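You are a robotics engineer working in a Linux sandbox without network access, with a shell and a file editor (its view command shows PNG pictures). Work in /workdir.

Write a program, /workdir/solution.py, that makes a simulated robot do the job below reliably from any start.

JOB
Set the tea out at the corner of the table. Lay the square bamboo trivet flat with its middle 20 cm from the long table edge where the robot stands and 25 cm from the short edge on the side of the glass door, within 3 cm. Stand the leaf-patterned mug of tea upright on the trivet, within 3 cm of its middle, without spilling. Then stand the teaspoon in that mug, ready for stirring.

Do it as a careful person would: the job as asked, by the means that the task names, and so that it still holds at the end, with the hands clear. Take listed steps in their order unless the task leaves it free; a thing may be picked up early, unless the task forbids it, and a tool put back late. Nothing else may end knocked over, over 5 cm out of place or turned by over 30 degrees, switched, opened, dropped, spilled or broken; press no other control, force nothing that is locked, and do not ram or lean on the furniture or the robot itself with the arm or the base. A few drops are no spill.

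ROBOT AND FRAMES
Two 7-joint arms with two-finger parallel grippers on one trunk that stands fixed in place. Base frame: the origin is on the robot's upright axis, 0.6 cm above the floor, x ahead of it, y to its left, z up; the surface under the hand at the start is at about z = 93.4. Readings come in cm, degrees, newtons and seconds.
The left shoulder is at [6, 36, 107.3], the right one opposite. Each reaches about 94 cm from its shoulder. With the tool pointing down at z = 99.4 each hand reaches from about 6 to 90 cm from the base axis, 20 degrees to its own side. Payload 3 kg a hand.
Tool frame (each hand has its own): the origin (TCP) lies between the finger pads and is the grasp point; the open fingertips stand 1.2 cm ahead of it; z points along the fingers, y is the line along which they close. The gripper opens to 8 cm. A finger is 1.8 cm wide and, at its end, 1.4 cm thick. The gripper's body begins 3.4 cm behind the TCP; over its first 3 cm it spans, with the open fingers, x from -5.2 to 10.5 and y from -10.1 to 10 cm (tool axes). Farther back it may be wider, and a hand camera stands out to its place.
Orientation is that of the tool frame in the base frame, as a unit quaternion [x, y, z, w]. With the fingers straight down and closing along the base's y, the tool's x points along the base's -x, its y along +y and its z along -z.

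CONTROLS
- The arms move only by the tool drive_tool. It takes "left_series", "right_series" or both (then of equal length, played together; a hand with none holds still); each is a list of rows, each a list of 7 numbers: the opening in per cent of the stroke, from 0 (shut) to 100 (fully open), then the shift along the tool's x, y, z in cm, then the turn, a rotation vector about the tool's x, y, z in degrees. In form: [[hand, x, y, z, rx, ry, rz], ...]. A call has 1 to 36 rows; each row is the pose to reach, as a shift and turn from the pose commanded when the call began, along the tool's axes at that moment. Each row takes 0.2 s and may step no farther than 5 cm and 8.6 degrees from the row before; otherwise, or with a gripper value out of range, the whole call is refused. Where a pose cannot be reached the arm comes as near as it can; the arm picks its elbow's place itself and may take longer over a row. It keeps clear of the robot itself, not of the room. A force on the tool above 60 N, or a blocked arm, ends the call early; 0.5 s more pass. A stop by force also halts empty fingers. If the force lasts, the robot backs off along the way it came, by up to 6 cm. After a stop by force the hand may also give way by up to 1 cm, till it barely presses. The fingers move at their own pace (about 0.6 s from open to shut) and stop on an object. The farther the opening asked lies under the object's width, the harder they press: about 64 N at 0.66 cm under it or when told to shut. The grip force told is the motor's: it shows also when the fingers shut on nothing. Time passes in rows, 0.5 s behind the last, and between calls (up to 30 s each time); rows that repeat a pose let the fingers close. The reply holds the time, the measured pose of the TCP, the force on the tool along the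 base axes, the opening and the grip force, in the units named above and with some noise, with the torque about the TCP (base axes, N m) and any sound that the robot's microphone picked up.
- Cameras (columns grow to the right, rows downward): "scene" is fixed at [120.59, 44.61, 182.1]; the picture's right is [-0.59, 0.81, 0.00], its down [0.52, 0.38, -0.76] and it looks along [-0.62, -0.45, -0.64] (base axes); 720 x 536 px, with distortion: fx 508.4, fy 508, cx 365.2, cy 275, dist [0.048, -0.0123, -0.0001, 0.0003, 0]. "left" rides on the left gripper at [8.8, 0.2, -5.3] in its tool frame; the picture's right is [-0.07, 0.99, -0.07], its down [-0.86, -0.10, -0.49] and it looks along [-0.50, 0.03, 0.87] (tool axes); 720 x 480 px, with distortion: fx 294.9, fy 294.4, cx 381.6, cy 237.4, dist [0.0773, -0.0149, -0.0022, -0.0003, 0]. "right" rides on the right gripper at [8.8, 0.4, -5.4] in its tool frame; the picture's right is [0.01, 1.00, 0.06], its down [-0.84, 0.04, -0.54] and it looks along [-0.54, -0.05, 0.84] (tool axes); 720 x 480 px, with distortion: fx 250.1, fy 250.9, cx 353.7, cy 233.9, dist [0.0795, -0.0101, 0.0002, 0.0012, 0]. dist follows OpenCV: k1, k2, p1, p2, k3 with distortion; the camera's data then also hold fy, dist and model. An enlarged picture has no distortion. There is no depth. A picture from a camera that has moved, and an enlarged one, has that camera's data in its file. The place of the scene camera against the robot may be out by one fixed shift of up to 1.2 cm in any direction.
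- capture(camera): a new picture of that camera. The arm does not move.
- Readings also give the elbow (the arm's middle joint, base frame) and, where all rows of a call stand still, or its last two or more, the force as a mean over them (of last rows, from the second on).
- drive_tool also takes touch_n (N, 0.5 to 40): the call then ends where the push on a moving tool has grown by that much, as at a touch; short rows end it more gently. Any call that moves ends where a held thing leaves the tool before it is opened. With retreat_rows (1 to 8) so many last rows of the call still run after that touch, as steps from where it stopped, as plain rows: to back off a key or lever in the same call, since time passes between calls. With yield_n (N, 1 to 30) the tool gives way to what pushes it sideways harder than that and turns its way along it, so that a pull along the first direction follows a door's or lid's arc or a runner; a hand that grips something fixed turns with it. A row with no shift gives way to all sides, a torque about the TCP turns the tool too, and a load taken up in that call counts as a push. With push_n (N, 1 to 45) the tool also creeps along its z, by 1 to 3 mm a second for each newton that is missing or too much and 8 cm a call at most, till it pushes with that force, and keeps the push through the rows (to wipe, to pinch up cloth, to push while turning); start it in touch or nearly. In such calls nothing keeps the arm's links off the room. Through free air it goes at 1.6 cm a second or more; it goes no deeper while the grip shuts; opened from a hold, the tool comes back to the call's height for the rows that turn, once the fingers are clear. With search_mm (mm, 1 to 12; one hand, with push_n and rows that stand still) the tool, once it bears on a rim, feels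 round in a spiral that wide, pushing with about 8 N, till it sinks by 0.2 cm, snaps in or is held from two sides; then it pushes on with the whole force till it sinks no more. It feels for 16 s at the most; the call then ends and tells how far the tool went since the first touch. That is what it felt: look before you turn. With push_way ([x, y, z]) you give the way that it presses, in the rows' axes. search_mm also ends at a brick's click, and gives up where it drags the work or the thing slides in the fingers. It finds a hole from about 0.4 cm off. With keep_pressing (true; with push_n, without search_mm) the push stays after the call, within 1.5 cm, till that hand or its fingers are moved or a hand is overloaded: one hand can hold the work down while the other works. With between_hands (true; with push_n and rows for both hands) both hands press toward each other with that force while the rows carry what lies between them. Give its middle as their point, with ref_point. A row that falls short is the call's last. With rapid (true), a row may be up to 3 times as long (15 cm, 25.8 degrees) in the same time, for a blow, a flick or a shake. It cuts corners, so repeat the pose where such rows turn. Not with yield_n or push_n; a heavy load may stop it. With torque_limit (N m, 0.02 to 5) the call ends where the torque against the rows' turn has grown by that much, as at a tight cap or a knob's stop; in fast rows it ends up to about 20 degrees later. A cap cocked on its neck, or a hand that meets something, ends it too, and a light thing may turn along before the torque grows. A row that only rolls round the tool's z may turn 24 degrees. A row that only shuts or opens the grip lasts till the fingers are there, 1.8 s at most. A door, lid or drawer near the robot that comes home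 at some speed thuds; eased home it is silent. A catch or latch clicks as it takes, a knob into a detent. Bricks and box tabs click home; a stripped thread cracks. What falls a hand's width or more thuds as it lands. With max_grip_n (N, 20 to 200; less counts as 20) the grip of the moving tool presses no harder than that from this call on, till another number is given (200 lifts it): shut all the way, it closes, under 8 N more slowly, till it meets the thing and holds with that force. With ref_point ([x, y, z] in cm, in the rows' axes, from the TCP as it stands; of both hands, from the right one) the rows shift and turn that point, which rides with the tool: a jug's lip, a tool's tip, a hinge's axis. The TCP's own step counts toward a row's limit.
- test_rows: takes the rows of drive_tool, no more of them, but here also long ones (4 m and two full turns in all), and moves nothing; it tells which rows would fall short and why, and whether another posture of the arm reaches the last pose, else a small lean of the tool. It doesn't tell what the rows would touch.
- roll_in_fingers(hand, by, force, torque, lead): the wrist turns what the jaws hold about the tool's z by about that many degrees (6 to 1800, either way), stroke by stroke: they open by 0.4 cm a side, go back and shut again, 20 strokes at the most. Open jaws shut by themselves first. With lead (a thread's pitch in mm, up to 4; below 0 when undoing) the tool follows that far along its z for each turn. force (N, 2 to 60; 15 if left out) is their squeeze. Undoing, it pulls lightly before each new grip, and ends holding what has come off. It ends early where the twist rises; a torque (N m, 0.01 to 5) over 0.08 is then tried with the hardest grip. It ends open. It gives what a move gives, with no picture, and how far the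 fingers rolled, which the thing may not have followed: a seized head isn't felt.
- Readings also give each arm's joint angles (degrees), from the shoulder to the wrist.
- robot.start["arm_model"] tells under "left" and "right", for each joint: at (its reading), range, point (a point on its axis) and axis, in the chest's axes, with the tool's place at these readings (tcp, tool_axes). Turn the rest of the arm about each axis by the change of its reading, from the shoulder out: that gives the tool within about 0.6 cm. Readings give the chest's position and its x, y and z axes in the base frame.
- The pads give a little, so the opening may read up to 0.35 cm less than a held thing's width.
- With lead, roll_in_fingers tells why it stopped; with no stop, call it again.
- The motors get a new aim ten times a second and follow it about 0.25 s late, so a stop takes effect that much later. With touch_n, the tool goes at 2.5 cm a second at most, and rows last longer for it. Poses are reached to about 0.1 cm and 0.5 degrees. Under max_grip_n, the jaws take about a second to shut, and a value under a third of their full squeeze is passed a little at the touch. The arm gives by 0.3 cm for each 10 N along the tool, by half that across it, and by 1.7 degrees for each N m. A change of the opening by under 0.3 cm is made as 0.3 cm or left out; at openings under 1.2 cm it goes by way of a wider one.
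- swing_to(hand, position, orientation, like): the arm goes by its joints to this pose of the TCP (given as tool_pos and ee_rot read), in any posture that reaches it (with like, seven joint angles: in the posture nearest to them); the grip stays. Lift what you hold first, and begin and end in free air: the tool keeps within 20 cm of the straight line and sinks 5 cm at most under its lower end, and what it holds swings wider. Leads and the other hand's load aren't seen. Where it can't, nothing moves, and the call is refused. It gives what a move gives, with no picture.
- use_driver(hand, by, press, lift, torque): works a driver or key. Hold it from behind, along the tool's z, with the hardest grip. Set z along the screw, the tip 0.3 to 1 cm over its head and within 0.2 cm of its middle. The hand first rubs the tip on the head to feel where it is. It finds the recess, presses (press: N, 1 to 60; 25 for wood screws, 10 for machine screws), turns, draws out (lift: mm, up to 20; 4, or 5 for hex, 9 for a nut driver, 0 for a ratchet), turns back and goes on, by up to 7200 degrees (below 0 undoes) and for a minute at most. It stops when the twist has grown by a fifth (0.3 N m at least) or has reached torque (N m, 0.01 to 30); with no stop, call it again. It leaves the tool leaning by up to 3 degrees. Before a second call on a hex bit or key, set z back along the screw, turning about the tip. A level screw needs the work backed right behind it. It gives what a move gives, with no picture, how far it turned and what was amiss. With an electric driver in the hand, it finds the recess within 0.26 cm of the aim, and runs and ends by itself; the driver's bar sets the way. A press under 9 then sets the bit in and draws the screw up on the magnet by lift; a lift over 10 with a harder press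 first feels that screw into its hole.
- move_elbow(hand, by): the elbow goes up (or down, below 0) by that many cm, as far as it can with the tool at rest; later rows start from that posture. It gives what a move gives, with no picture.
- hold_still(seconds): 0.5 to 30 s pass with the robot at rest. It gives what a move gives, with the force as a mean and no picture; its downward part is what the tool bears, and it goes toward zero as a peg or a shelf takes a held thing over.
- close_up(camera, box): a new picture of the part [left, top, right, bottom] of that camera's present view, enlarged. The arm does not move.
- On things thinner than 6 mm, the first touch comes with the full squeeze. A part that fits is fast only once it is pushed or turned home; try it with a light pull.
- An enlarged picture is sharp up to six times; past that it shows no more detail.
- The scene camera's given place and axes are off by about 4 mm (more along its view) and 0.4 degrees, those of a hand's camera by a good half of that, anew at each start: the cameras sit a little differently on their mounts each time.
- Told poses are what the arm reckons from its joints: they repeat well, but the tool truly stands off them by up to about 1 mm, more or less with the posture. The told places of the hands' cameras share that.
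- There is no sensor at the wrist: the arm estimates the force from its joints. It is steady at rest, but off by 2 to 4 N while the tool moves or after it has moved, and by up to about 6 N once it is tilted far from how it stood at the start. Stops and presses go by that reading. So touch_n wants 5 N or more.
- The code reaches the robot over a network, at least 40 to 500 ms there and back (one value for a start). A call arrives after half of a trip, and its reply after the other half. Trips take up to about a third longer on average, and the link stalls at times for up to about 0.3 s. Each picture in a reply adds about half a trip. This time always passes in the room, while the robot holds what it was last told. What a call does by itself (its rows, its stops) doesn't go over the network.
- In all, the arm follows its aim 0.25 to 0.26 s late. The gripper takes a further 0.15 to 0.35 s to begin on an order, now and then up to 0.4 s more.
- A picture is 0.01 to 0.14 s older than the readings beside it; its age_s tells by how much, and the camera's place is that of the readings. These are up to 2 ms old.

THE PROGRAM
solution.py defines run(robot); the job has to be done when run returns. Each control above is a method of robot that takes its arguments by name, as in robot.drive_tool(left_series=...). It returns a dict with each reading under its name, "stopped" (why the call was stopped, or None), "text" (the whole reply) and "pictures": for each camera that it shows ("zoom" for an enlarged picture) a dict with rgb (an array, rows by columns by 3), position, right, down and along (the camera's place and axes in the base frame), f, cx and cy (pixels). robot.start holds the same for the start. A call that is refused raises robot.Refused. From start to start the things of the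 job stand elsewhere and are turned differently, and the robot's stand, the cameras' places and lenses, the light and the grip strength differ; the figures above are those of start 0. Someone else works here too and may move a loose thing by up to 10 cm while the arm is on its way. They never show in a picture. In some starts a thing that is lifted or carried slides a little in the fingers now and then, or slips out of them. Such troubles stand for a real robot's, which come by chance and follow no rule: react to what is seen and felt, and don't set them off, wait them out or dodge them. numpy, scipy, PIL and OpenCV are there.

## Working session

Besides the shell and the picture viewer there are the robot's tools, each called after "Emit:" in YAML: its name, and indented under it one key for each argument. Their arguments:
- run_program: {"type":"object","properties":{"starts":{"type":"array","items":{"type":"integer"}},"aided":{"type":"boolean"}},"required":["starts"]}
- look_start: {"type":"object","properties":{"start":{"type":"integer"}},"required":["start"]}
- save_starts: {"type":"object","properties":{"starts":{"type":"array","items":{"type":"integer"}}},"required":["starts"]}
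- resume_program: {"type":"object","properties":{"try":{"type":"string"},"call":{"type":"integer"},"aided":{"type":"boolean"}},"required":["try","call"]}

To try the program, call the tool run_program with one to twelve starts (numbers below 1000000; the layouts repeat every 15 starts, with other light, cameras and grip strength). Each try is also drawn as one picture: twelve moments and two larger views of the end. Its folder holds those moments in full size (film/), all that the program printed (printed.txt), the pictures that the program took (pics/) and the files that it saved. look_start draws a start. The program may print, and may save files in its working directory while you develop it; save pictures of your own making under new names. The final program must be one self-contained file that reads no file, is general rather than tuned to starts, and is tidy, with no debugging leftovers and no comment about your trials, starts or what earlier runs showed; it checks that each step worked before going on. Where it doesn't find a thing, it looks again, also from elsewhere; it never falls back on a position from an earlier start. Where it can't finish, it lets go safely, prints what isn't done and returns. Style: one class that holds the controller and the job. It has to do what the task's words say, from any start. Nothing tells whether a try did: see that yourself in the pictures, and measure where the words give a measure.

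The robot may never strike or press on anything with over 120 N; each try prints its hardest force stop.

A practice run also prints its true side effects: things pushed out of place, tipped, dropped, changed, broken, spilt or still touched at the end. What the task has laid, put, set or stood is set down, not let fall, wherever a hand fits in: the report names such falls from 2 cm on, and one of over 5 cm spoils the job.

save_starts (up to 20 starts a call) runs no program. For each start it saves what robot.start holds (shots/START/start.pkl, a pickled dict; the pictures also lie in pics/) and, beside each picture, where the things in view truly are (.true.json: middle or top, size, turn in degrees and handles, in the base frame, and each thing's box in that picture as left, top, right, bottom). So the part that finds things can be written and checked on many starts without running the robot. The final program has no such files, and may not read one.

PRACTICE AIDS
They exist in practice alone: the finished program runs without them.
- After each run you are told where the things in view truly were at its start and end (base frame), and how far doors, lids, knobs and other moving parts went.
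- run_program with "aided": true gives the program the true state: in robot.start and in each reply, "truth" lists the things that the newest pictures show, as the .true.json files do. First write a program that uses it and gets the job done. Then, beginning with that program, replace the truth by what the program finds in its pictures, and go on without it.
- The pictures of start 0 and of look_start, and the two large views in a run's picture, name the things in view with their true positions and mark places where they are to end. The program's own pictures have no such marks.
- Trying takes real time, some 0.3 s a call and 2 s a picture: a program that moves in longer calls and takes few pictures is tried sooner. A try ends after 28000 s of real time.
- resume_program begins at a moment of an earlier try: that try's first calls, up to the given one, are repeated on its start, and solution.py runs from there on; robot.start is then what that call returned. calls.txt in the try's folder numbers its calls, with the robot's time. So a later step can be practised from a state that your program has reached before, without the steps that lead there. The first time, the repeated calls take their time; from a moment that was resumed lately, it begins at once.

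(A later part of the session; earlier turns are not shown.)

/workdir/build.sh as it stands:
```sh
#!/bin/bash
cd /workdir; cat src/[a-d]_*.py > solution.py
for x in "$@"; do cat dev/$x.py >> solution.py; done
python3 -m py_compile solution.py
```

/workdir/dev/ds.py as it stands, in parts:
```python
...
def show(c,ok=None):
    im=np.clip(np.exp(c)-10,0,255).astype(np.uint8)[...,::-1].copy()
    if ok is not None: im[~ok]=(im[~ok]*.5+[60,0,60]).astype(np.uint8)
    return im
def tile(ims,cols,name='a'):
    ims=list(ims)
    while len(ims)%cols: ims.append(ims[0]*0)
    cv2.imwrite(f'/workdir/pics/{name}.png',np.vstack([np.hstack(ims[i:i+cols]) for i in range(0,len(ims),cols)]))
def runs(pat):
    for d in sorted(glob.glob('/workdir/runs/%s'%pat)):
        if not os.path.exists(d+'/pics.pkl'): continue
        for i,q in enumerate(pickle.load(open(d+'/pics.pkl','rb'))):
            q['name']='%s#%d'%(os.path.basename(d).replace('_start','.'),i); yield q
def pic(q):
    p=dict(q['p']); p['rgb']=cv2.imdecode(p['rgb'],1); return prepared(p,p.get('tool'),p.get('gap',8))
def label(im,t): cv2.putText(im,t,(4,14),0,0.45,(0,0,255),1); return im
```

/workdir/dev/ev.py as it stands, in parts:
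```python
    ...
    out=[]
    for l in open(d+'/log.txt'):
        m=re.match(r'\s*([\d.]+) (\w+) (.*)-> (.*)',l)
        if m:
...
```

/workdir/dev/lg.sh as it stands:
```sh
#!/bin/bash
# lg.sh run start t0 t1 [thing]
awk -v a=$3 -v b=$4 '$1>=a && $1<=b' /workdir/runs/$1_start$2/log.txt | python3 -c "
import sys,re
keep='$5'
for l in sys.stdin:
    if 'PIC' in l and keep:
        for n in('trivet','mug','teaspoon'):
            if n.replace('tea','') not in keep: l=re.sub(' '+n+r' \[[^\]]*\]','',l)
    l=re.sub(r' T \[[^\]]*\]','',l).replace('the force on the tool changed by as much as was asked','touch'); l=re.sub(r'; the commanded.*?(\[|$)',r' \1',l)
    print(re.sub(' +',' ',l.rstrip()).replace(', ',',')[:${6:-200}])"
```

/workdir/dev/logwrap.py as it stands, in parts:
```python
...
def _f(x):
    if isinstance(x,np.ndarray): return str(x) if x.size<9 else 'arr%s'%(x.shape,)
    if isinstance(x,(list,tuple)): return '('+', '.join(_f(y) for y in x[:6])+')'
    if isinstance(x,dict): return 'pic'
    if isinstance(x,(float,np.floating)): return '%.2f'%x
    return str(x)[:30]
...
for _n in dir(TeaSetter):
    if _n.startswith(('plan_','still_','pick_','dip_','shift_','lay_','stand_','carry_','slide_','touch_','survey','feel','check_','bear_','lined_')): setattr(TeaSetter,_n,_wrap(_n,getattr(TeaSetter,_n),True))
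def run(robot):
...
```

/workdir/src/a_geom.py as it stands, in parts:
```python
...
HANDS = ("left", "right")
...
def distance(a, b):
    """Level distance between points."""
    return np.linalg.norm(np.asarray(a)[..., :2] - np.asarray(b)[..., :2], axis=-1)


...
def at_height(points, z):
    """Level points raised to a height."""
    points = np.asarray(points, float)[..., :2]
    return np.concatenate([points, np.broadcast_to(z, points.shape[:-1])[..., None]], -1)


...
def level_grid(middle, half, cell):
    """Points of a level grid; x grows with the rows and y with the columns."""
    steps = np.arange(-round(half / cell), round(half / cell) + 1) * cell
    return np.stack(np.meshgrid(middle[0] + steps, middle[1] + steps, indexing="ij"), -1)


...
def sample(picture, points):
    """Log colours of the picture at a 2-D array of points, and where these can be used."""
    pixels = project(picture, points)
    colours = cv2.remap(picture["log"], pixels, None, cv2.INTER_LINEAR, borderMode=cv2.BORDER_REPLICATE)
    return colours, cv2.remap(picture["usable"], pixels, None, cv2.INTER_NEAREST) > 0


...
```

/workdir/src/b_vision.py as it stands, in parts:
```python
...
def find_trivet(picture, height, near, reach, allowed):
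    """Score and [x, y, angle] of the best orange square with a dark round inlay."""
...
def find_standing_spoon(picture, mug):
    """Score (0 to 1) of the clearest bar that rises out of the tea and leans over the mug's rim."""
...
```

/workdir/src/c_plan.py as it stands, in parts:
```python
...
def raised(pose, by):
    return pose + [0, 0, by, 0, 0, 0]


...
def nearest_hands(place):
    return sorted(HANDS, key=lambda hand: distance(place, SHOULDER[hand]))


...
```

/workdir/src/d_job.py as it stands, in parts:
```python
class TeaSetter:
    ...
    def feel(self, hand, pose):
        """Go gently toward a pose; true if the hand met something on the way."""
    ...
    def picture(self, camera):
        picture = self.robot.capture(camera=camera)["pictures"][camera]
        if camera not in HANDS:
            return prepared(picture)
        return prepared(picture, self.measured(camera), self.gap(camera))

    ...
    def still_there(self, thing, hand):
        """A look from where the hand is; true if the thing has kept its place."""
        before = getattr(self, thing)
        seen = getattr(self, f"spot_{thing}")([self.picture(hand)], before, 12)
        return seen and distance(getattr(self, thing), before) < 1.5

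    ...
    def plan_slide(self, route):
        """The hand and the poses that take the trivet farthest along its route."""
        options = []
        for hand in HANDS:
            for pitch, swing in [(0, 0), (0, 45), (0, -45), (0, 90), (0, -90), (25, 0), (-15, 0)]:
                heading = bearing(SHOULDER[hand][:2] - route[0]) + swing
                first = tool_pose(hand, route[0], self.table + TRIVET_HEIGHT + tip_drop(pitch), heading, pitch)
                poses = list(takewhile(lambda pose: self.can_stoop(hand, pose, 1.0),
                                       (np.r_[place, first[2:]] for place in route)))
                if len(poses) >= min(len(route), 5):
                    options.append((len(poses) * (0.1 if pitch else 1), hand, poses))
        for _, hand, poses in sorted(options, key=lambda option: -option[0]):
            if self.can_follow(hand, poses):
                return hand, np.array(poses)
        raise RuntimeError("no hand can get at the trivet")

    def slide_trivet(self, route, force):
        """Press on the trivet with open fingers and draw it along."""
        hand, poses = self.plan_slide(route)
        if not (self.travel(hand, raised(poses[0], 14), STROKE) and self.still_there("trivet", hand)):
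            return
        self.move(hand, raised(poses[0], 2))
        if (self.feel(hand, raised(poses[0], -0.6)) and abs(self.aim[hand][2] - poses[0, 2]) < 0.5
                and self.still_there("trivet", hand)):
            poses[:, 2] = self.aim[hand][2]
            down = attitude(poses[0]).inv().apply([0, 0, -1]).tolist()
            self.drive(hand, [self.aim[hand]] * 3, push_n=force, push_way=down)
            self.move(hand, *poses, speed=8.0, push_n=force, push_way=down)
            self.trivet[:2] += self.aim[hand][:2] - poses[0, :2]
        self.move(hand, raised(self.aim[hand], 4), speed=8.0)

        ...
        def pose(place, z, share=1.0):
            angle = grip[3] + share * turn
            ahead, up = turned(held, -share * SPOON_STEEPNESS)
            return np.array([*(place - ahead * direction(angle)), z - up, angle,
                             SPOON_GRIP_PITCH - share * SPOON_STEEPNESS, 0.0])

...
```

```bash
cd /workdir && python3 - <<'E'
import re
p='src/d_job.py'; s=open(p).read()
s=s.replace('''        if (self.feel(hand, raised(poses[0], -0.6)) and abs(self.aim[hand][2] - poses[0, 2]) < 0.5
                and self.still_there("trivet", hand)):
            poses[:, 2]''','''        if self.feel(hand, raised(poses[0], -0.6)) and self.rests_on_trivet(hand, poses[0]):
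            poses[:, 2]''')
s=s.replace('''    def slide_trivet(self, route, force):''','''    def rests_on_trivet(self, hand, pose):
        seen = find_trivet(self.picture(hand), self.table, self.trivet, 12, self.on_table)[1]
        return distance(seen, pose) < 2.5 and abs(self.aim[hand][2] - pose[2]) < 0.5

    def slide_trivet(self, route, force):''')
s=s.replace("len(poses) * (0.1 if pitch else 1)","len(poses) * (0.5 if pitch else 1)")
s=s.replace('''        for hand in HANDS:
            for pitch, swing in''','''        for hand in nearest_hands(route[len(route) // 2]):
            for pitch, swing in''')
open(p,'w').write(s)
p='dev/ev.py'; s=open(p).read()
s=s.replace("    for l in open(d+'/log.txt'):","    for l in open(d+'/log.txt'):\n        l=re.sub(r\"\\['stops so far[^\\]]*\\]\",'',l)")
open(p,'w').write(s)
p='dev/logwrap.py'; s=open(p).read()
s=s.replace("if isinstance(x,np.ndarray): return str(x) if x.size<9","if isinstance(x,np.ndarray): return str(x.ravel()) if x.size<9")
s=s.replace("'lined_')","'lined_','rests_')")
open(p,'w').write(s)
E
./build.sh logwrap; grep -h "^ *[0-9.]* table" runs/012*/log.txt; for s in 30 37 35 36; do grep -h "drive.*push\|close_views trivet" runs/012_start$s/log.txt | head -8 | cut -c1-120; echo; done
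```

```text
 363.0 table 93.46 goal [ 41.64 -23.66]
 240.7 table 94.50999999999999 goal [42.14 -7.4 ]
 236.3 table 93.3 goal [42.65 -1.93]
 247.6 table 93.64 goal [ 46.82 -16.52]
 242.6 table 94.46 goal [42.48 -8.71]
 260.0 table 93.67 goal [ 40.25 -26.88]
 212.4 table 94.50999999999999 goal [40.68 -0.43]
 389.2 table 93.35 goal [ 39.39 -27.62]
  39.1   #16 PIC4 left close_views trivet [37.4, 38.7, 93.8, -72.0, 0.0, 93.4, 94.2] mug [92.2, -38.4, 98.4, -95.0, 0.0,
  46.7     #24 drive l [37.32, 38.39, 95.7] F [-3.5, -2.8, 11.6] T [0.24, 0.02, -0.18] gap 7.99 0.1  ['push_n', 'push_wa
  48.2     #25 drive l [34.54, 8.03, 95.66] F [1.9, 5.0, 10.2] T [0.18, 0.38, -0.06] gap 7.99 0.0  ['push_n', 'push_way'
  53.2     #26 drive l [40.61, -21.94, 95.69] F [-3.5, 4.3, 10.4] T [0.41, 0.14, -0.09] gap 7.99 0.0  ['push_n', 'push_w
  67.3   #30 PIC7 right close_views trivet [40.7, -21.4, 93.8, -72.0, 0.0, 93.4, 94.2] mug [92.2, -38.4, 98.4, -95.0, 0.
  90.2   #42 PIC10 right close_views trivet [40.7, -21.4, 93.8, -72.0, 0.0, 93.4, 94.2] mug [92.2, -38.4, 98.4, -95.0, 0
 113.4   #54 PIC13 right close_views trivet [40.7, -21.4, 93.8, -72.0, 0.0, 93.4, 94.2] mug [92.2, -38.4, 98.4, -95.0, 0
 135.9   #66 PIC16 right close_views trivet [40.7, -21.4, 93.8, -72.0, 0.0, 93.4, 94.2] mug [92.2, -38.4, 98.4, -95.0, 0

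  41.1   #16 PIC4 left close_views trivet [32.1, 42.7, 93.6, 177.0, 0.0, 93.2, 94.0] mug [57.5, -40.2, 98.2, -90.0, 0.0,
  46.1   #19 PIC5 right close_views trivet [32.1, 42.7, 93.6, 177.0, 0.0, 93.2, 94.0] mug [57.5, -40.2, 98.2, -90.0, 0.0
  63.9   #31 PIC8 right close_views trivet [32.1, 42.7, 93.6, 177.0, 0.0, 93.2, 94.0] mug [57.5, -40.2, 98.2, -90.0, 0.0
  68.8   #34 PIC9 left close_views trivet [32.1, 42.7, 93.6, 177.0, 0.0, 93.2, 94.0] mug [57.5, -40.2, 98.2, -90.0, 0.0,
  73.7   #37 PIC10 right close_views trivet [32.1, 42.7, 93.6, 177.0, 0.0, 93.2, 94.0] mug [57.5, -40.2, 98.2, -90.0, 0.
  99.3   #52 PIC13 right close_views trivet [32.1, 42.7, 93.6, 177.0, 0.0, 93.2, 94.0] mug [57.5, -40.2, 98.2, -90.0, 0.
 101.2   #54 PIC14 right close_views trivet [32.1, 42.7, 93.6, 177.0, 0.0, 93.2, 94.0] mug [57.5, -40.2, 98.2, -90.0, 0.
 106.5   #57 PIC15 left close_views trivet [32.1, 42.7, 93.6, 177.0, 0.0, 93.2, 94.0] mug [57.5, -40.2, 98.2, -90.0, 0.0

  40.8   #15 PIC4 left close_views trivet [32.8, 25.4, 94.0, 125.0, 0.0, 93.6, 94.4] mug [53.5, -1.0, 98.6, -86.0, 0.0, 
  47.5   #18 PIC5 right close_views trivet [32.8, 25.4, 94.0, 125.0, 0.0, 93.6, 94.4] mug [53.5, -1.0, 98.6, -86.0, 0.0,
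  66.1   #29 PIC8 right close_views trivet [32.8, 25.4, 94.0, 125.0, 0.0, 93.6, 94.4] mug [53.5, -1.0, 98.6, -86.0, 0.0,
  68.3   #31 PIC9 right close_views trivet [32.8, 25.4, 94.0, 125.0, 0.0, 93.6, 94.4] mug [53.5, -1.0, 98.6, -86.0, 0.0,
  74.9   #34 PIC10 left close_views trivet [32.8, 25.4, 94.0, 125.0, 0.0, 93.6, 94.4] mug [53.5, -1.0, 98.6, -86.0, 0.0,
  81.4   #37 PIC11 right close_views trivet [32.8, 25.4, 94.0, 125.0, 0.0, 93.6, 94.4] mug [53.5, -1.0, 98.6, -86.0, 0.0
 102.2   #50 PIC14 right close_views trivet [32.8, 25.4, 94.0, 125.0, 0.0, 93.6, 94.4] mug [53.5, -1.0, 98.6, -86.0, 0.0
 104.6   #52 PIC15 right close_views trivet [32.8, 25.4, 94.0, 125.0, 0.0, 93.6, 94.4] mug [53.5, -1.0, 98.6, -86.0, 0.0

  42.4   #14 PIC4 left close_views trivet [48.6, 45.7, 94.8, -91.0, 0.0, 94.4, 95.2] mug [52.2, -21.6, 99.5, -89.0, 0.0,
  53.2     #22 drive l [48.7, 45.58, 96.5] F [-4.9, 0.0, 13.1] T [-0.06, 0.04, 0.07] gap 8.0 0.0  ['push_n', 'push_way']
  55.7     #23 drive l [37.82, 23.6, 96.52] F [1.3, 6.1, 12.6] T [-0.01, 0.23, -0.11] gap 8.0 0.0  ['push_n', 'push_way'
  60.2     #24 drive l [40.68, -0.43, 96.51] F [-1.8, 8.6, 13.7] T [-0.38, -0.03, 0.05] gap 8.0 0.1  ['push_n', 'push_wa
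  75.0   #28 PIC7 right close_views trivet [40.6, -0.3, 94.8, -91.0, 0.0, 94.4, 95.2] mug [52.2, -21.6, 99.5, -89.0, 0.0
  78.6   #30 PIC8 right close_views trivet [40.6, -0.3, 94.8, -91.0, 0.0, 94.4, 95.2] mug [52.2, -21.6, 99.5, -89.0, 0.0
 108.8   #49 PIC14 right close_views trivet [40.6, -0.3, 94.8, -91.0, 0.0, 94.4, 95.2] mug [51.1, -13.5, 99.5, -89.0, 0.
 144.3   #70 PIC20 right close_views trivet [40.6, -0.3, 94.8, -91.0, 0.0, 94.4, 95.2] mug [40.9, -0.1, 100.3, -92.0, 0.
```

Emit:
run_program:
  starts: [30,31,33,34,37,38,39,40,41,42,43,44]
  aided: true

```text
start 30: the program ran to its end; ended at 202 s after 118 calls; force stops 0; side effects: none; picture: runs/017_start30/film.png
truly, at the start (base frame, cm): bamboo trivet middle [37.4, 38.7, 93.8], turned -72.0 degrees; table's near right corner top [35.4, -18.7, 93.4], turned -89.0 degrees; leaf-patterned mug middle [92.3, -36.7, 98.4], turned -95.0 degrees; bamboo trivet top [37.4, 38.7, 94.1], turned -70.0 degrees; teaspoon middle [65.8, 4.0, 94.1], turned 149.0 degrees; leaf mug top [92.2, -38.4, 94.0], turned -95.0 degrees; paper napkin middle [69.0, 23.4, 93.5], its own corners [[58.0, 30.8, 93.6], [56.8, 18.3, 93.5], [79.9, 16.0, 93.4], [81.1, 28.5, 93.4]], 100% lying open
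truly, at the end (base frame, cm): bamboo trivet middle [41.5, -23.5, 93.8], turned -65.0 degrees; table's near right corner top [35.4, -18.7, 93.4], turned -89.0 degrees; leaf-patterned mug middle [42.0, -22.3, 99.2], turned -104.0 degrees; bamboo trivet top [41.5, -23.5, 94.1], turned -63.0 degrees; teaspoon middle [41.9, -24.5, 100.6], turned 122.0 degrees; leaf mug top [41.6, -24.0, 94.8], turned -104.0 degrees

start 31: the program ran to its end; ended at 210 s after 105 calls; force stops 0; side effects: none; picture: runs/017_start31/film.png
truly, at the start (base frame, cm): bamboo trivet middle [54.9, 15.9, 94.9], turned 36.0 degrees; table's near right corner top [36.4, -2.1, 94.5], turned -93.0 degrees; leaf-patterned mug middle [76.3, -18.0, 99.5], turned -80.0 degrees; bamboo trivet top [54.9, 15.9, 95.2], turned 38.0 degrees; teaspoon middle [76.2, 4.3, 95.2], turned -147.0 degrees; leaf mug top [76.6, -19.6, 95.1], turned -80.0 degrees; paper napkin middle [72.7, 37.6, 94.5], its own corners [[62.3, 45.7, 94.6], [60.3, 33.4, 94.5], [83.1, 29.5, 94.5], [85.2, 41.9, 94.5]], 100% lying open
truly, at the end (base frame, cm): bamboo trivet middle [42.0, -7.1, 94.9], turned 35.0 degrees; table's near right corner top [36.4, -2.1, 94.5], turned -93.0 degrees; leaf-patterned mug middle [41.9, -5.6, 100.3], turned -81.0 degrees; bamboo trivet top [42.0, -7.1, 95.2], turned 37.0 degrees; teaspoon middle [42.6, -7.6, 101.7], turned 147.0 degrees; leaf mug top [42.1, -7.2, 95.9], turned -81.0 degrees

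start 33: the program ran to its end; ended at 207 s after 101 calls; force stops 0; side effects: none; picture: runs/017_start33/film.png
truly, at the start (base frame, cm): bamboo trivet middle [37.3, 24.9, 94.1], turned -81.0 degrees; table's near right corner top [41.5, -11.2, 93.7], turned -95.0 degrees; leaf-patterned mug middle [68.6, -22.4, 98.7], turned -96.0 degrees; bamboo trivet top [37.3, 24.9, 94.4], turned -79.0 degrees; teaspoon middle [80.6, -4.4, 94.4], turned 150.0 degrees; paper napkin middle [79.4, 27.0, 93.7], its own corners [[69.3, 35.5, 93.9], [66.7, 23.3, 93.7], [89.4, 18.5, 93.7], [92.0, 30.8, 93.7]], 100% lying open
truly, at the end (base frame, cm): bamboo trivet middle [46.8, -16.3, 94.1], turned -80.0 degrees; table's near right corner top [41.5, -11.2, 93.7], turned -95.0 degrees; leaf-patterned mug middle [47.1, -14.7, 99.5], turned -96.0 degrees; bamboo trivet top [46.8, -16.3, 94.4], turned -78.0 degrees; teaspoon middle [48.4, -15.5, 101.4], turned -158.0 degrees; leaf mug top [46.9, -16.4, 95.1], turned -96.0 degrees

start 34: the program ran to its end; ended at 236 s after 121 calls; force stops 0; side effects: none; picture: runs/017_start34/film.png
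truly, at the start (base frame, cm): bamboo trivet middle [46.0, 8.6, 94.8], turned -84.0 degrees; table's near right corner top [36.7, -3.5, 94.4], turned -90.0 degrees; leaf-patterned mug middle [78.7, -8.7, 99.4], turned -77.0 degrees; bamboo trivet top [46.0, 8.6, 95.2], turned -82.0 degrees; teaspoon middle [58.9, -7.7, 95.1], turned -24.0 degrees; leaf mug top [79.1, -10.3, 95.0], turned -77.0 degrees; paper napkin middle [70.9, 38.0, 94.5], its own corners [[60.1, 45.6, 94.6], [58.7, 33.2, 94.5], [81.7, 30.5, 94.5], [83.2, 42.9, 94.5]], 100% lying open
truly, at the end (base frame, cm): bamboo trivet middle [42.4, -8.5, 94.8], turned -84.0 degrees; table's near right corner top [36.7, -3.5, 94.4], turned -90.0 degrees; leaf-patterned mug middle [42.2, -7.2, 100.2], turned -77.0 degrees; bamboo trivet top [42.4, -8.5, 95.2], turned -82.0 degrees; teaspoon middle [65.1, 0.2, 95.2], turned 1.0 degrees; leaf mug top [42.6, -8.8, 95.8], turned -77.0 degrees

start 37: the program ran to its end; ended at 194 s after 112 calls; force stops 0; side effects: none; picture: runs/017_start37/film.png
truly, at the start (base frame, cm): bamboo trivet middle [32.1, 42.7, 93.6], turned 177.0 degrees; table's near right corner top [33.5, -22.9, 93.2], turned -89.0 degrees; leaf-patterned mug middle [57.4, -38.5, 98.2], turned -90.0 degrees; bamboo trivet top [32.1, 42.7, 94.0], turned 179.0 degrees; teaspoon middle [28.7, -15.1, 93.9], turned -92.0 degrees; paper napkin middle [67.4, 18.9, 93.3], its own corners [[56.5, 26.4, 93.4], [55.2, 14.0, 93.3], [78.2, 11.5, 93.3], [79.6, 23.9, 93.3]], 100% lying open
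truly, at the end (base frame, cm): bamboo trivet middle [39.6, -27.8, 93.6], turned 177.0 degrees; table's near right corner top [33.5, -22.9, 93.2], turned -89.0 degrees; leaf-patterned mug middle [39.8, -25.9, 99.0], turned -91.0 degrees; teaspoon middle [40.0, -27.0, 100.5], turned -92.0 degrees

start 38: the program ran to its end; ended at 271 s after 142 calls; force stops 0; side effects: none; picture: runs/017_start38/film.png
truly, at the start (base frame, cm): bamboo trivet middle [25.7, 25.4, 94.6], turned 6.0 degrees; table's near right corner top [36.9, -21.5, 94.2], turned -85.0 degrees; leaf-patterned mug middle [73.7, 0.8, 99.2], turned -103.0 degrees; bamboo trivet top [25.7, 25.4, 94.9], turned 8.0 degrees; teaspoon middle [26.9, 6.8, 94.9], turned -57.0 degrees; leaf mug top [73.3, -0.8, 94.8], turned -103.0 degrees; paper napkin middle [67.8, 22.6, 94.3], its own corners [[56.5, 29.3, 94.4], [56.0, 16.8, 94.3], [79.2, 15.9, 94.2], [79.6, 28.4, 94.2]], 100% lying open
truly, at the end (base frame, cm): bamboo trivet middle [43.7, -25.9, 94.6], turned 5.0 degrees; table's near right corner top [36.9, -21.5, 94.2], turned -85.0 degrees; leaf-patterned mug middle [44.1, -24.4, 100.0], turned -103.0 degrees; teaspoon middle [44.0, -25.5, 101.4], turned -96.0 degrees

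start 39: the program ran to its end; ended at 172 s after 79 calls; force stops 0; side effects: none; picture: runs/017_start39/film.png
truly, at the start (base frame, cm): bamboo trivet middle [39.8, 32.7, 94.5], turned 42.0 degrees; table's near right corner top [36.8, -23.7, 94.1], turned -94.0 degrees; leaf-patterned mug middle [87.7, -34.9, 99.1], turned -103.0 degrees; bamboo trivet top [39.8, 32.7, 94.8], turned 44.0 degrees; teaspoon middle [38.2, 3.5, 94.8], turned -78.0 degrees; leaf mug top [87.4, -36.6, 94.7], turned -103.0 degrees; paper napkin middle [74.1, 15.1, 94.1], its own corners [[63.9, 23.4, 94.2], [61.5, 11.2, 94.1], [84.3, 6.7, 94.1], [86.7, 19.0, 94.1]], 100% lying open
truly, at the end (base frame, cm): bamboo trivet middle [42.6, -29.1, 94.5], turned 42.0 degrees; table's near right corner top [36.8, -23.7, 94.1], turned -94.0 degrees; leaf-patterned mug middle [43.3, -27.5, 99.9], turned -107.0 degrees; teaspoon middle [38.2, 3.5, 94.8], turned -78.0 degrees
truly, parts that move: near cable flap turns from 0 (shut) to 100 (open) degrees: -0 at the start, -0 to -0 on the way, -0 at the end; far cable flap turns from 0 (shut) to 100 (open) degrees: -0 at the start, -0 to -0 on the way, -0 at the end
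Not done: standing the spoon in the mug, confirming that all is in place (no hand can get at the spoon).

start 40: the program ran to its end; ended at 296 s after 124 calls; force stops 0; side effects: none; picture: runs/017_start40/film.png
truly, at the start (base frame, cm): bamboo trivet middle [36.1, 44.5, 93.8], turned -93.0 degrees; table's near right corner top [36.7, -21.8, 93.4], turned -94.0 degrees; leaf-patterned mug middle [78.5, -44.6, 98.4], turned -84.0 degrees; bamboo trivet top [36.1, 44.5, 94.1], turned -91.0 degrees; teaspoon middle [28.3, -16.9, 94.1], turned -80.0 degrees; leaf mug top [78.7, -46.2, 94.0], turned -84.0 degrees; paper napkin middle [74.0, 17.0, 93.4], its own corners [[63.8, 25.3, 93.6], [61.4, 13.1, 93.4], [84.2, 8.7, 93.4], [86.6, 20.9, 93.4]], 100% lying open
truly, at the end (base frame, cm): bamboo trivet middle [42.4, -27.1, 93.8], turned -93.0 degrees; table's near right corner top [36.7, -21.8, 93.4], turned -94.0 degrees; leaf-patterned mug middle [41.9, -25.6, 99.2], turned -80.0 degrees; teaspoon middle [42.8, -27.4, 100.6], turned -178.0 degrees

start 41: the program ran to its end; ended at 224 s after 124 calls; force stops 0; side effects: none; picture: runs/017_start41/film.png
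truly, at the start (base frame, cm): bamboo trivet middle [33.1, 13.5, 94.1], turned -85.0 degrees; table's near right corner top [40.1, -20.2, 93.7], turned -84.0 degrees; leaf-patterned mug middle [58.5, -17.4, 98.7], turned -102.0 degrees; bamboo trivet top [33.1, 13.5, 94.4], turned -83.0 degrees; teaspoon middle [63.9, -3.5, 94.4], turned -145.0 degrees; leaf mug top [58.1, -19.0, 94.3], turned -102.0 degrees; paper napkin middle [70.3, 24.3, 93.8], its own corners [[58.9, 30.8, 93.9], [58.6, 18.3, 93.8], [81.8, 17.8, 93.7], [82.1, 30.3, 93.7]], 100% lying open
truly, at the end (base frame, cm): bamboo trivet middle [46.3, -24.8, 94.1], turned -85.0 degrees; table's near right corner top [40.1, -20.2, 93.7], turned -84.0 degrees; leaf-patterned mug middle [46.8, -23.4, 99.5], turned -104.0 degrees; teaspoon middle [48.3, -24.9, 101.5], turned -167.0 degrees

start 42: the program ran to its end; ended at 211 s after 103 calls; force stops 0; side effects: none; picture: runs/017_start42/film.png
truly, at the start (base frame, cm): bamboo trivet middle [53.2, 46.8, 93.9], turned 164.0 degrees; table's near right corner top [34.9, -15.5, 93.5], turned -85.0 degrees; leaf-patterned mug middle [80.6, 6.0, 98.5], turned -104.0 degrees; bamboo trivet top [53.2, 46.8, 94.2], turned 166.0 degrees; teaspoon middle [60.9, -4.1, 94.2], turned 119.0 degrees; leaf mug top [80.2, 4.4, 94.1], turned -104.0 degrees; paper napkin middle [66.1, 28.4, 93.5], its own corners [[54.7, 35.1, 93.6], [54.2, 22.7, 93.5], [77.4, 21.7, 93.5], [77.9, 34.2, 93.5]], 100% lying open
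truly, at the end (base frame, cm): bamboo trivet middle [41.1, -19.9, 93.9], turned 163.0 degrees; table's near right corner top [34.9, -15.5, 93.5], turned -85.0 degrees; leaf-patterned mug middle [41.6, -18.4, 99.3], turned -106.0 degrees; teaspoon middle [69.9, -9.9, 94.2], turned 126.0 degrees
truly, parts that move: near cable flap turns from 0 (shut) to 100 (open) degrees: -0 at the start, -0 to -0 on the way, -0 at the end; far cable flap turns from 0 (shut) to 100 (open) degrees: -0 at the start, -0 to -0 on the way, -0 at the end

start 43: the program ran to its end; ended at 145 s after 86 calls; force stops 0; side effects: none; picture: runs/017_start43/film.png
truly, at the start (base frame, cm): bamboo trivet middle [39.8, 24.3, 94.1], turned 152.0 degrees; table's near right corner top [41.8, -23.0, 93.7], turned -93.0 degrees; leaf-patterned mug middle [64.7, -26.4, 98.7], turned -93.0 degrees; bamboo trivet top [39.8, 24.3, 94.4], turned 154.0 degrees; teaspoon middle [78.2, -15.8, 94.4], turned -150.0 degrees; leaf mug top [64.6, -28.1, 94.3], turned -93.0 degrees; paper napkin middle [78.6, 16.3, 93.7], its own corners [[68.3, 24.5, 93.8], [66.1, 12.2, 93.7], [88.9, 8.1, 93.7], [91.1, 20.4, 93.7]], 100% lying open
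truly, at the end (base frame, cm): bamboo trivet middle [47.2, -27.7, 94.1], turned 152.0 degrees; table's near right corner top [41.8, -23.0, 93.7], turned -93.0 degrees; leaf-patterned mug middle [46.8, -26.2, 99.5], turned -89.0 degrees; bamboo trivet top [47.2, -27.7, 94.4], turned 154.0 degrees; teaspoon middle [84.9, -9.7, 94.4], turned -166.0 degrees
Not done: standing the spoon in the mug, confirming that all is in place (no hand can get at the spoon).

start 44: the program ran to its end; ended at 160 s after 79 calls; force stops 1, the hardest at 60 N; side effects: none; picture: runs/017_start44/film.png
truly, at the start (base frame, cm): bamboo trivet middle [52.8, 39.5, 94.3], turned 115.0 degrees; table's near right corner top [36.4, -20.7, 93.9], turned -96.0 degrees; leaf-patterned mug middle [71.3, -37.7, 98.9], turned -81.0 degrees; bamboo trivet top [52.8, 39.5, 94.7], turned 117.0 degrees; teaspoon middle [60.6, -8.9, 94.6], turned -4.0 degrees; paper napkin middle [75.1, 16.7, 94.0], its own corners [[65.2, 25.4, 94.1], [62.4, 13.3, 94.0], [85.0, 8.0, 94.0], [87.8, 20.2, 94.0]], 100% lying open
truly, at the end (base frame, cm): bamboo trivet middle [41.4, -26.1, 94.3], turned 115.0 degrees; table's near right corner top [36.4, -20.7, 93.9], turned -96.0 degrees; leaf-patterned mug middle [40.9, -24.9, 99.7], turned -80.0 degrees; teaspoon middle [40.6, -26.2, 101.2], turned -56.0 degrees
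```

```bash
cd /workdir && python3 dev/ev.py 017 | cut -c1-500; grep "find_standing" runs/017_start*/log.txt | cut -d/ -f2-; dev/lg.sh 017 34 203 232 spoon 200; dev/lg.sh 017 42 178 206 spoon 200; grep -B4 -A1 "limit at 60" runs/017_start44/log.txt | cut -c1-200
```

```text
30 slide_trivet slide_trivet carry_mug shift_spoon dip:True
31 slide_trivet carry_mug shift_spoon dip:True
33 slide_trivet carry_mug shift_spoon dip:True
34 slide_trivet [86.1 ht hand): the held thing left the tool; the commanded pose is now th] MISS@92.2 shift_spoon shift_spoon carry_mug [211.3 ft hand): the held thing left the tool; the commanded pose is now th] dip:True
37 shift_spoon slide_trivet slide_trivet carry_mug dip:True
38 MISS@62.6 shift_spoon shift_spoon slide_trivet carry_mug shift_spoon dip:True
39 slide_trivet slide_trivet carry_mug
40 shift_spoon slide_trivet slide_trivet carry_mug dip:True
41 carry_mug shift_mug slide_trivet carry_mug shift_spoon dip:True
42 slide_trivet slide_trivet carry_mug [179.9 ht hand): the held thing left the tool; the commanded pose is now th] dip:True
43 slide_trivet carry_mug MISS@128.5 shift_spoon
44 [50.7 t hand): the force on the tool passed its limit at 60 N (the reading] slide_trivet carry_mug dip:True
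017_start30/log.txt: 198.0 find_standing_spoon  -> 0.80
017_start31/log.txt: 203.6 find_standing_spoon  -> 0.76
017_start33/log.txt: 200.4 find_standing_spoon  -> 0.73
017_start34/log.txt: 230.3 find_standing_spoon  -> 0.53
017_start37/log.txt: 190.4 find_standing_spoon  -> 0.67
017_start38/log.txt: 266.0 find_standing_spoon  -> 0.69
017_start40/log.txt: 288.0 find_standing_spoon  -> 0.76
017_start41/log.txt: 218.7 find_standing_spoon  -> 0.82
017_start42/log.txt: 191.6 find_standing_spoon  -> 0.41
017_start42/log.txt: 199.4 find_standing_spoon  -> 0.79
017_start44/log.txt: 155.1 find_standing_spoon  -> 0.82
 203.1 #103 PIC29 left still_there teaspoon [66.3,3.3,95.1,-23.0,5.0,94.3,96.0]
 203.1 find_spoon -> (0.65,[ 66.32 3.21 335.37])
 203.1 still_there (spoon,left) -> True
 203.1 #104 drive l [61.85,5.29,97.87] F [0.0,-0.3,1.2] gap 3.4 0.0
 205.2 #105 drive l [61.85,5.27,95.97] F [0.2,0.9,4.4] gap 3.4 0.1 ['touch_n']
 207.6 feel (left,[ 61.87 5.25 95.89 -24.63 35. 0. ]) -> False
 207.6 #106 drive l [61.83,5.25,95.97] F [-0.4,1.4,4.6] gap 0.82 23.0 HELD teaspoon [ 3.6 -0. 3.4] tilt 5 foot -0.2
 209.4 #107 PIC30 left pick_spoon teaspoon [66.3,3.2,95.2,-24.0,5.0,94.3,96.0]
 209.4 #108 drive l [61.87,5.23,97.32] F [-0.7,0.2,-0.7] gap 0.82 23.4 HELD teaspoon [ 3.5 -0. 3.5] tilt 5 foot 1.1
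 211.3 pick_spoon (left,(-4.90,0,35.00)) -> [ 61.85 5.25 95.94 -24.67 35.01 -0.03]
 211.3 #109 drive l [62.18,-1.32,102.64] F [0.0,0.9,-1.1] gap 0.0 18.0 STOP stopped in row 10 (left hand): the held thing left the tool
 213.8 #110 drive l [62.17,-1.33,102.64] F [0.2,0.8,-0.7] gap 2.61 0.0
 215.6 #111 drive l [62.2,-1.37,108.67] F [-0.5,1.5,-1.4] gap 2.61 0.1
 217.6 dip_spoon (left,105) -> True
 217.6 #112 drive l [49.78,21.97,120.85] F [0.2,-2.1,0.5] gap 2.61 0.0
 221.3 #113 drive l [36.0,48.03,128.01] F [0.6,-1.1,-1.2] gap 2.61 0.1
 225.1 #114 drive r [47.84,-4.91,118.49] F [-2.4,-1.8,0.7] gap 7.99 0.1
 228.4 #115 PIC31 right close_views teaspoon [65.1,0.2,95.2,1.0,18.0,94.0,96.3]
 228.4 find_mug -> (0.98,[42.71 -8.89 1. ])
 228.4 find_handle -> 102
 228.4 #116 drive r [47.94,-5.03,118.53] F [-2.8,-2.0,0.6] gap 7.99 0.1
 230.3 #117 PIC32 right close_views teaspoon [65.1,0.2,95.2,1.0,18.0,94.0,96.3]
 230.3 find_standing_spoon -> 0.53
 230.3 stand_spoon () -> None
 230.3 #118 drive r [47.63,-4.52,119.25] F [-2.6,-2.1,0.6] gap 7.99 0.1
 179.9 #89 drive r [59.42,-0.07,118.75] F [1.5,1.1,-0.8] gap 0.0 46.6 STOP stopped in row 6 (right hand): the held thing left the tool ['heard: thud']
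 181.8 #90 drive r [59.41,-0.09,118.77] F [1.4,0.8,-0.5] gap 2.6 0.0
 183.8 #91 drive r [59.4,-0.13,124.76] F [0.6,0.0,-1.6] gap 2.6 0.0
 185.8 dip_spoon (right,15) -> True
 185.8 #92 drive r [47.05,-17.14,117.58] F [1.0,0.1,1.3] gap 8.01 0.1
 189.6 #93 PIC25 right close_views teaspoon [69.9,-9.9,94.2,126.0,5.0,93.3,95.0]
 189.6 find_mug -> (0.98,[ 41.15 -19.88 1. ])
 189.6 find_handle -> 72
 189.6 #94 drive r [47.06,-17.1,117.57] F [1.0,-0.5,1.2] gap 8.01 0.0
 191.6 #95 PIC26 right close_views teaspoon [69.9,-9.9,94.2,126.0,5.0,93.3,95.0]
 191.6 find_standing_spoon -> 0.41
 191.6 #96 drive r [35.93,-48.08,127.99] F [0.7,0.8,0.2] gap 8.01 0.1
 195.0 #97 drive l [41.88,-20.99,118.75] F [0.0,1.6,0.1] gap 8.01 0.0
 199.4 #98 PIC27 left close_views teaspoon [69.9,-9.9,94.2,126.0,5.0,93.3,95.0]
 199.4 find_standing_spoon -> 0.79
 199.4 stand_spoon () -> None
 199.4 #99 drive l [35.96,48.01,127.99] F [-1.0,-1.6,0.3] gap 8.01 0.0
 204.4 #100 drive r [46.99,-16.96,118.19] F [1.4,-1.8,1.6] gap 8.01 0.0
  50.7 feel (left, [ 52.9   39.    95.33 183.66   0.     0.  ]) -> True
  50.7   #22 PIC6 left rests_on_trivet trivet [52.8, 39.5, 94.3, 115.0, 0.0, 93.9, 94.7] mug [71.6, -39.4, 98.9, -81.0, 0.0, 93.9, 103.9] teaspoon [60.6, -8.9, 94.6, -4.0, 0.0, 93.9, 95.3]
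  50.7 find_trivet  -> (0.69, [52.6 39.  25. ])
  50.7 rests_on_trivet (left, [ 52.9   39.    95.93 183.66   0.     0.  ]) -> True
  50.7     #23 drive l [52.98, 38.99, 96.0] F [-1.2, -1.7, -0.7] T [0.14, -0.17, 0.1] gap 7.99 0.0  ['push_n', 'push_way'] STOP stopped in row 3 (left hand): the force on the tool passed its limit at 
  52.4     #24 drive l [40.76, 6.79, 95.99] F [-1.1, 5.1, 14.6] T [-0.11, -0.07, 0.18] gap 7.99 0.1  ['push_n', 'push_way']  ['stops so far: 1, the hardest at 60 N']
```

```bash
cd /workdir && cat > dev/v2.py <<'E'
from ds import *
ims=[]
for pat in('012_*','017_*'):
  for q in runs(pat):
    if q['who'][-1]=='close_views' and q['who'][-2]=='stand_spoon':
        p=pic(q); m=q['belief']['mug']
        g=level_grid(m,8,0.065)
        c,ok=sample(p,at_height(g,m[2]+10*m[3]))
        ims.append(label(show(c,ok),q['name']+' %.2f'%find_standing_spoon(p,m)))
tile(ims,5)
E
cd dev && python3 v2.py
```

```text
(no output)
```

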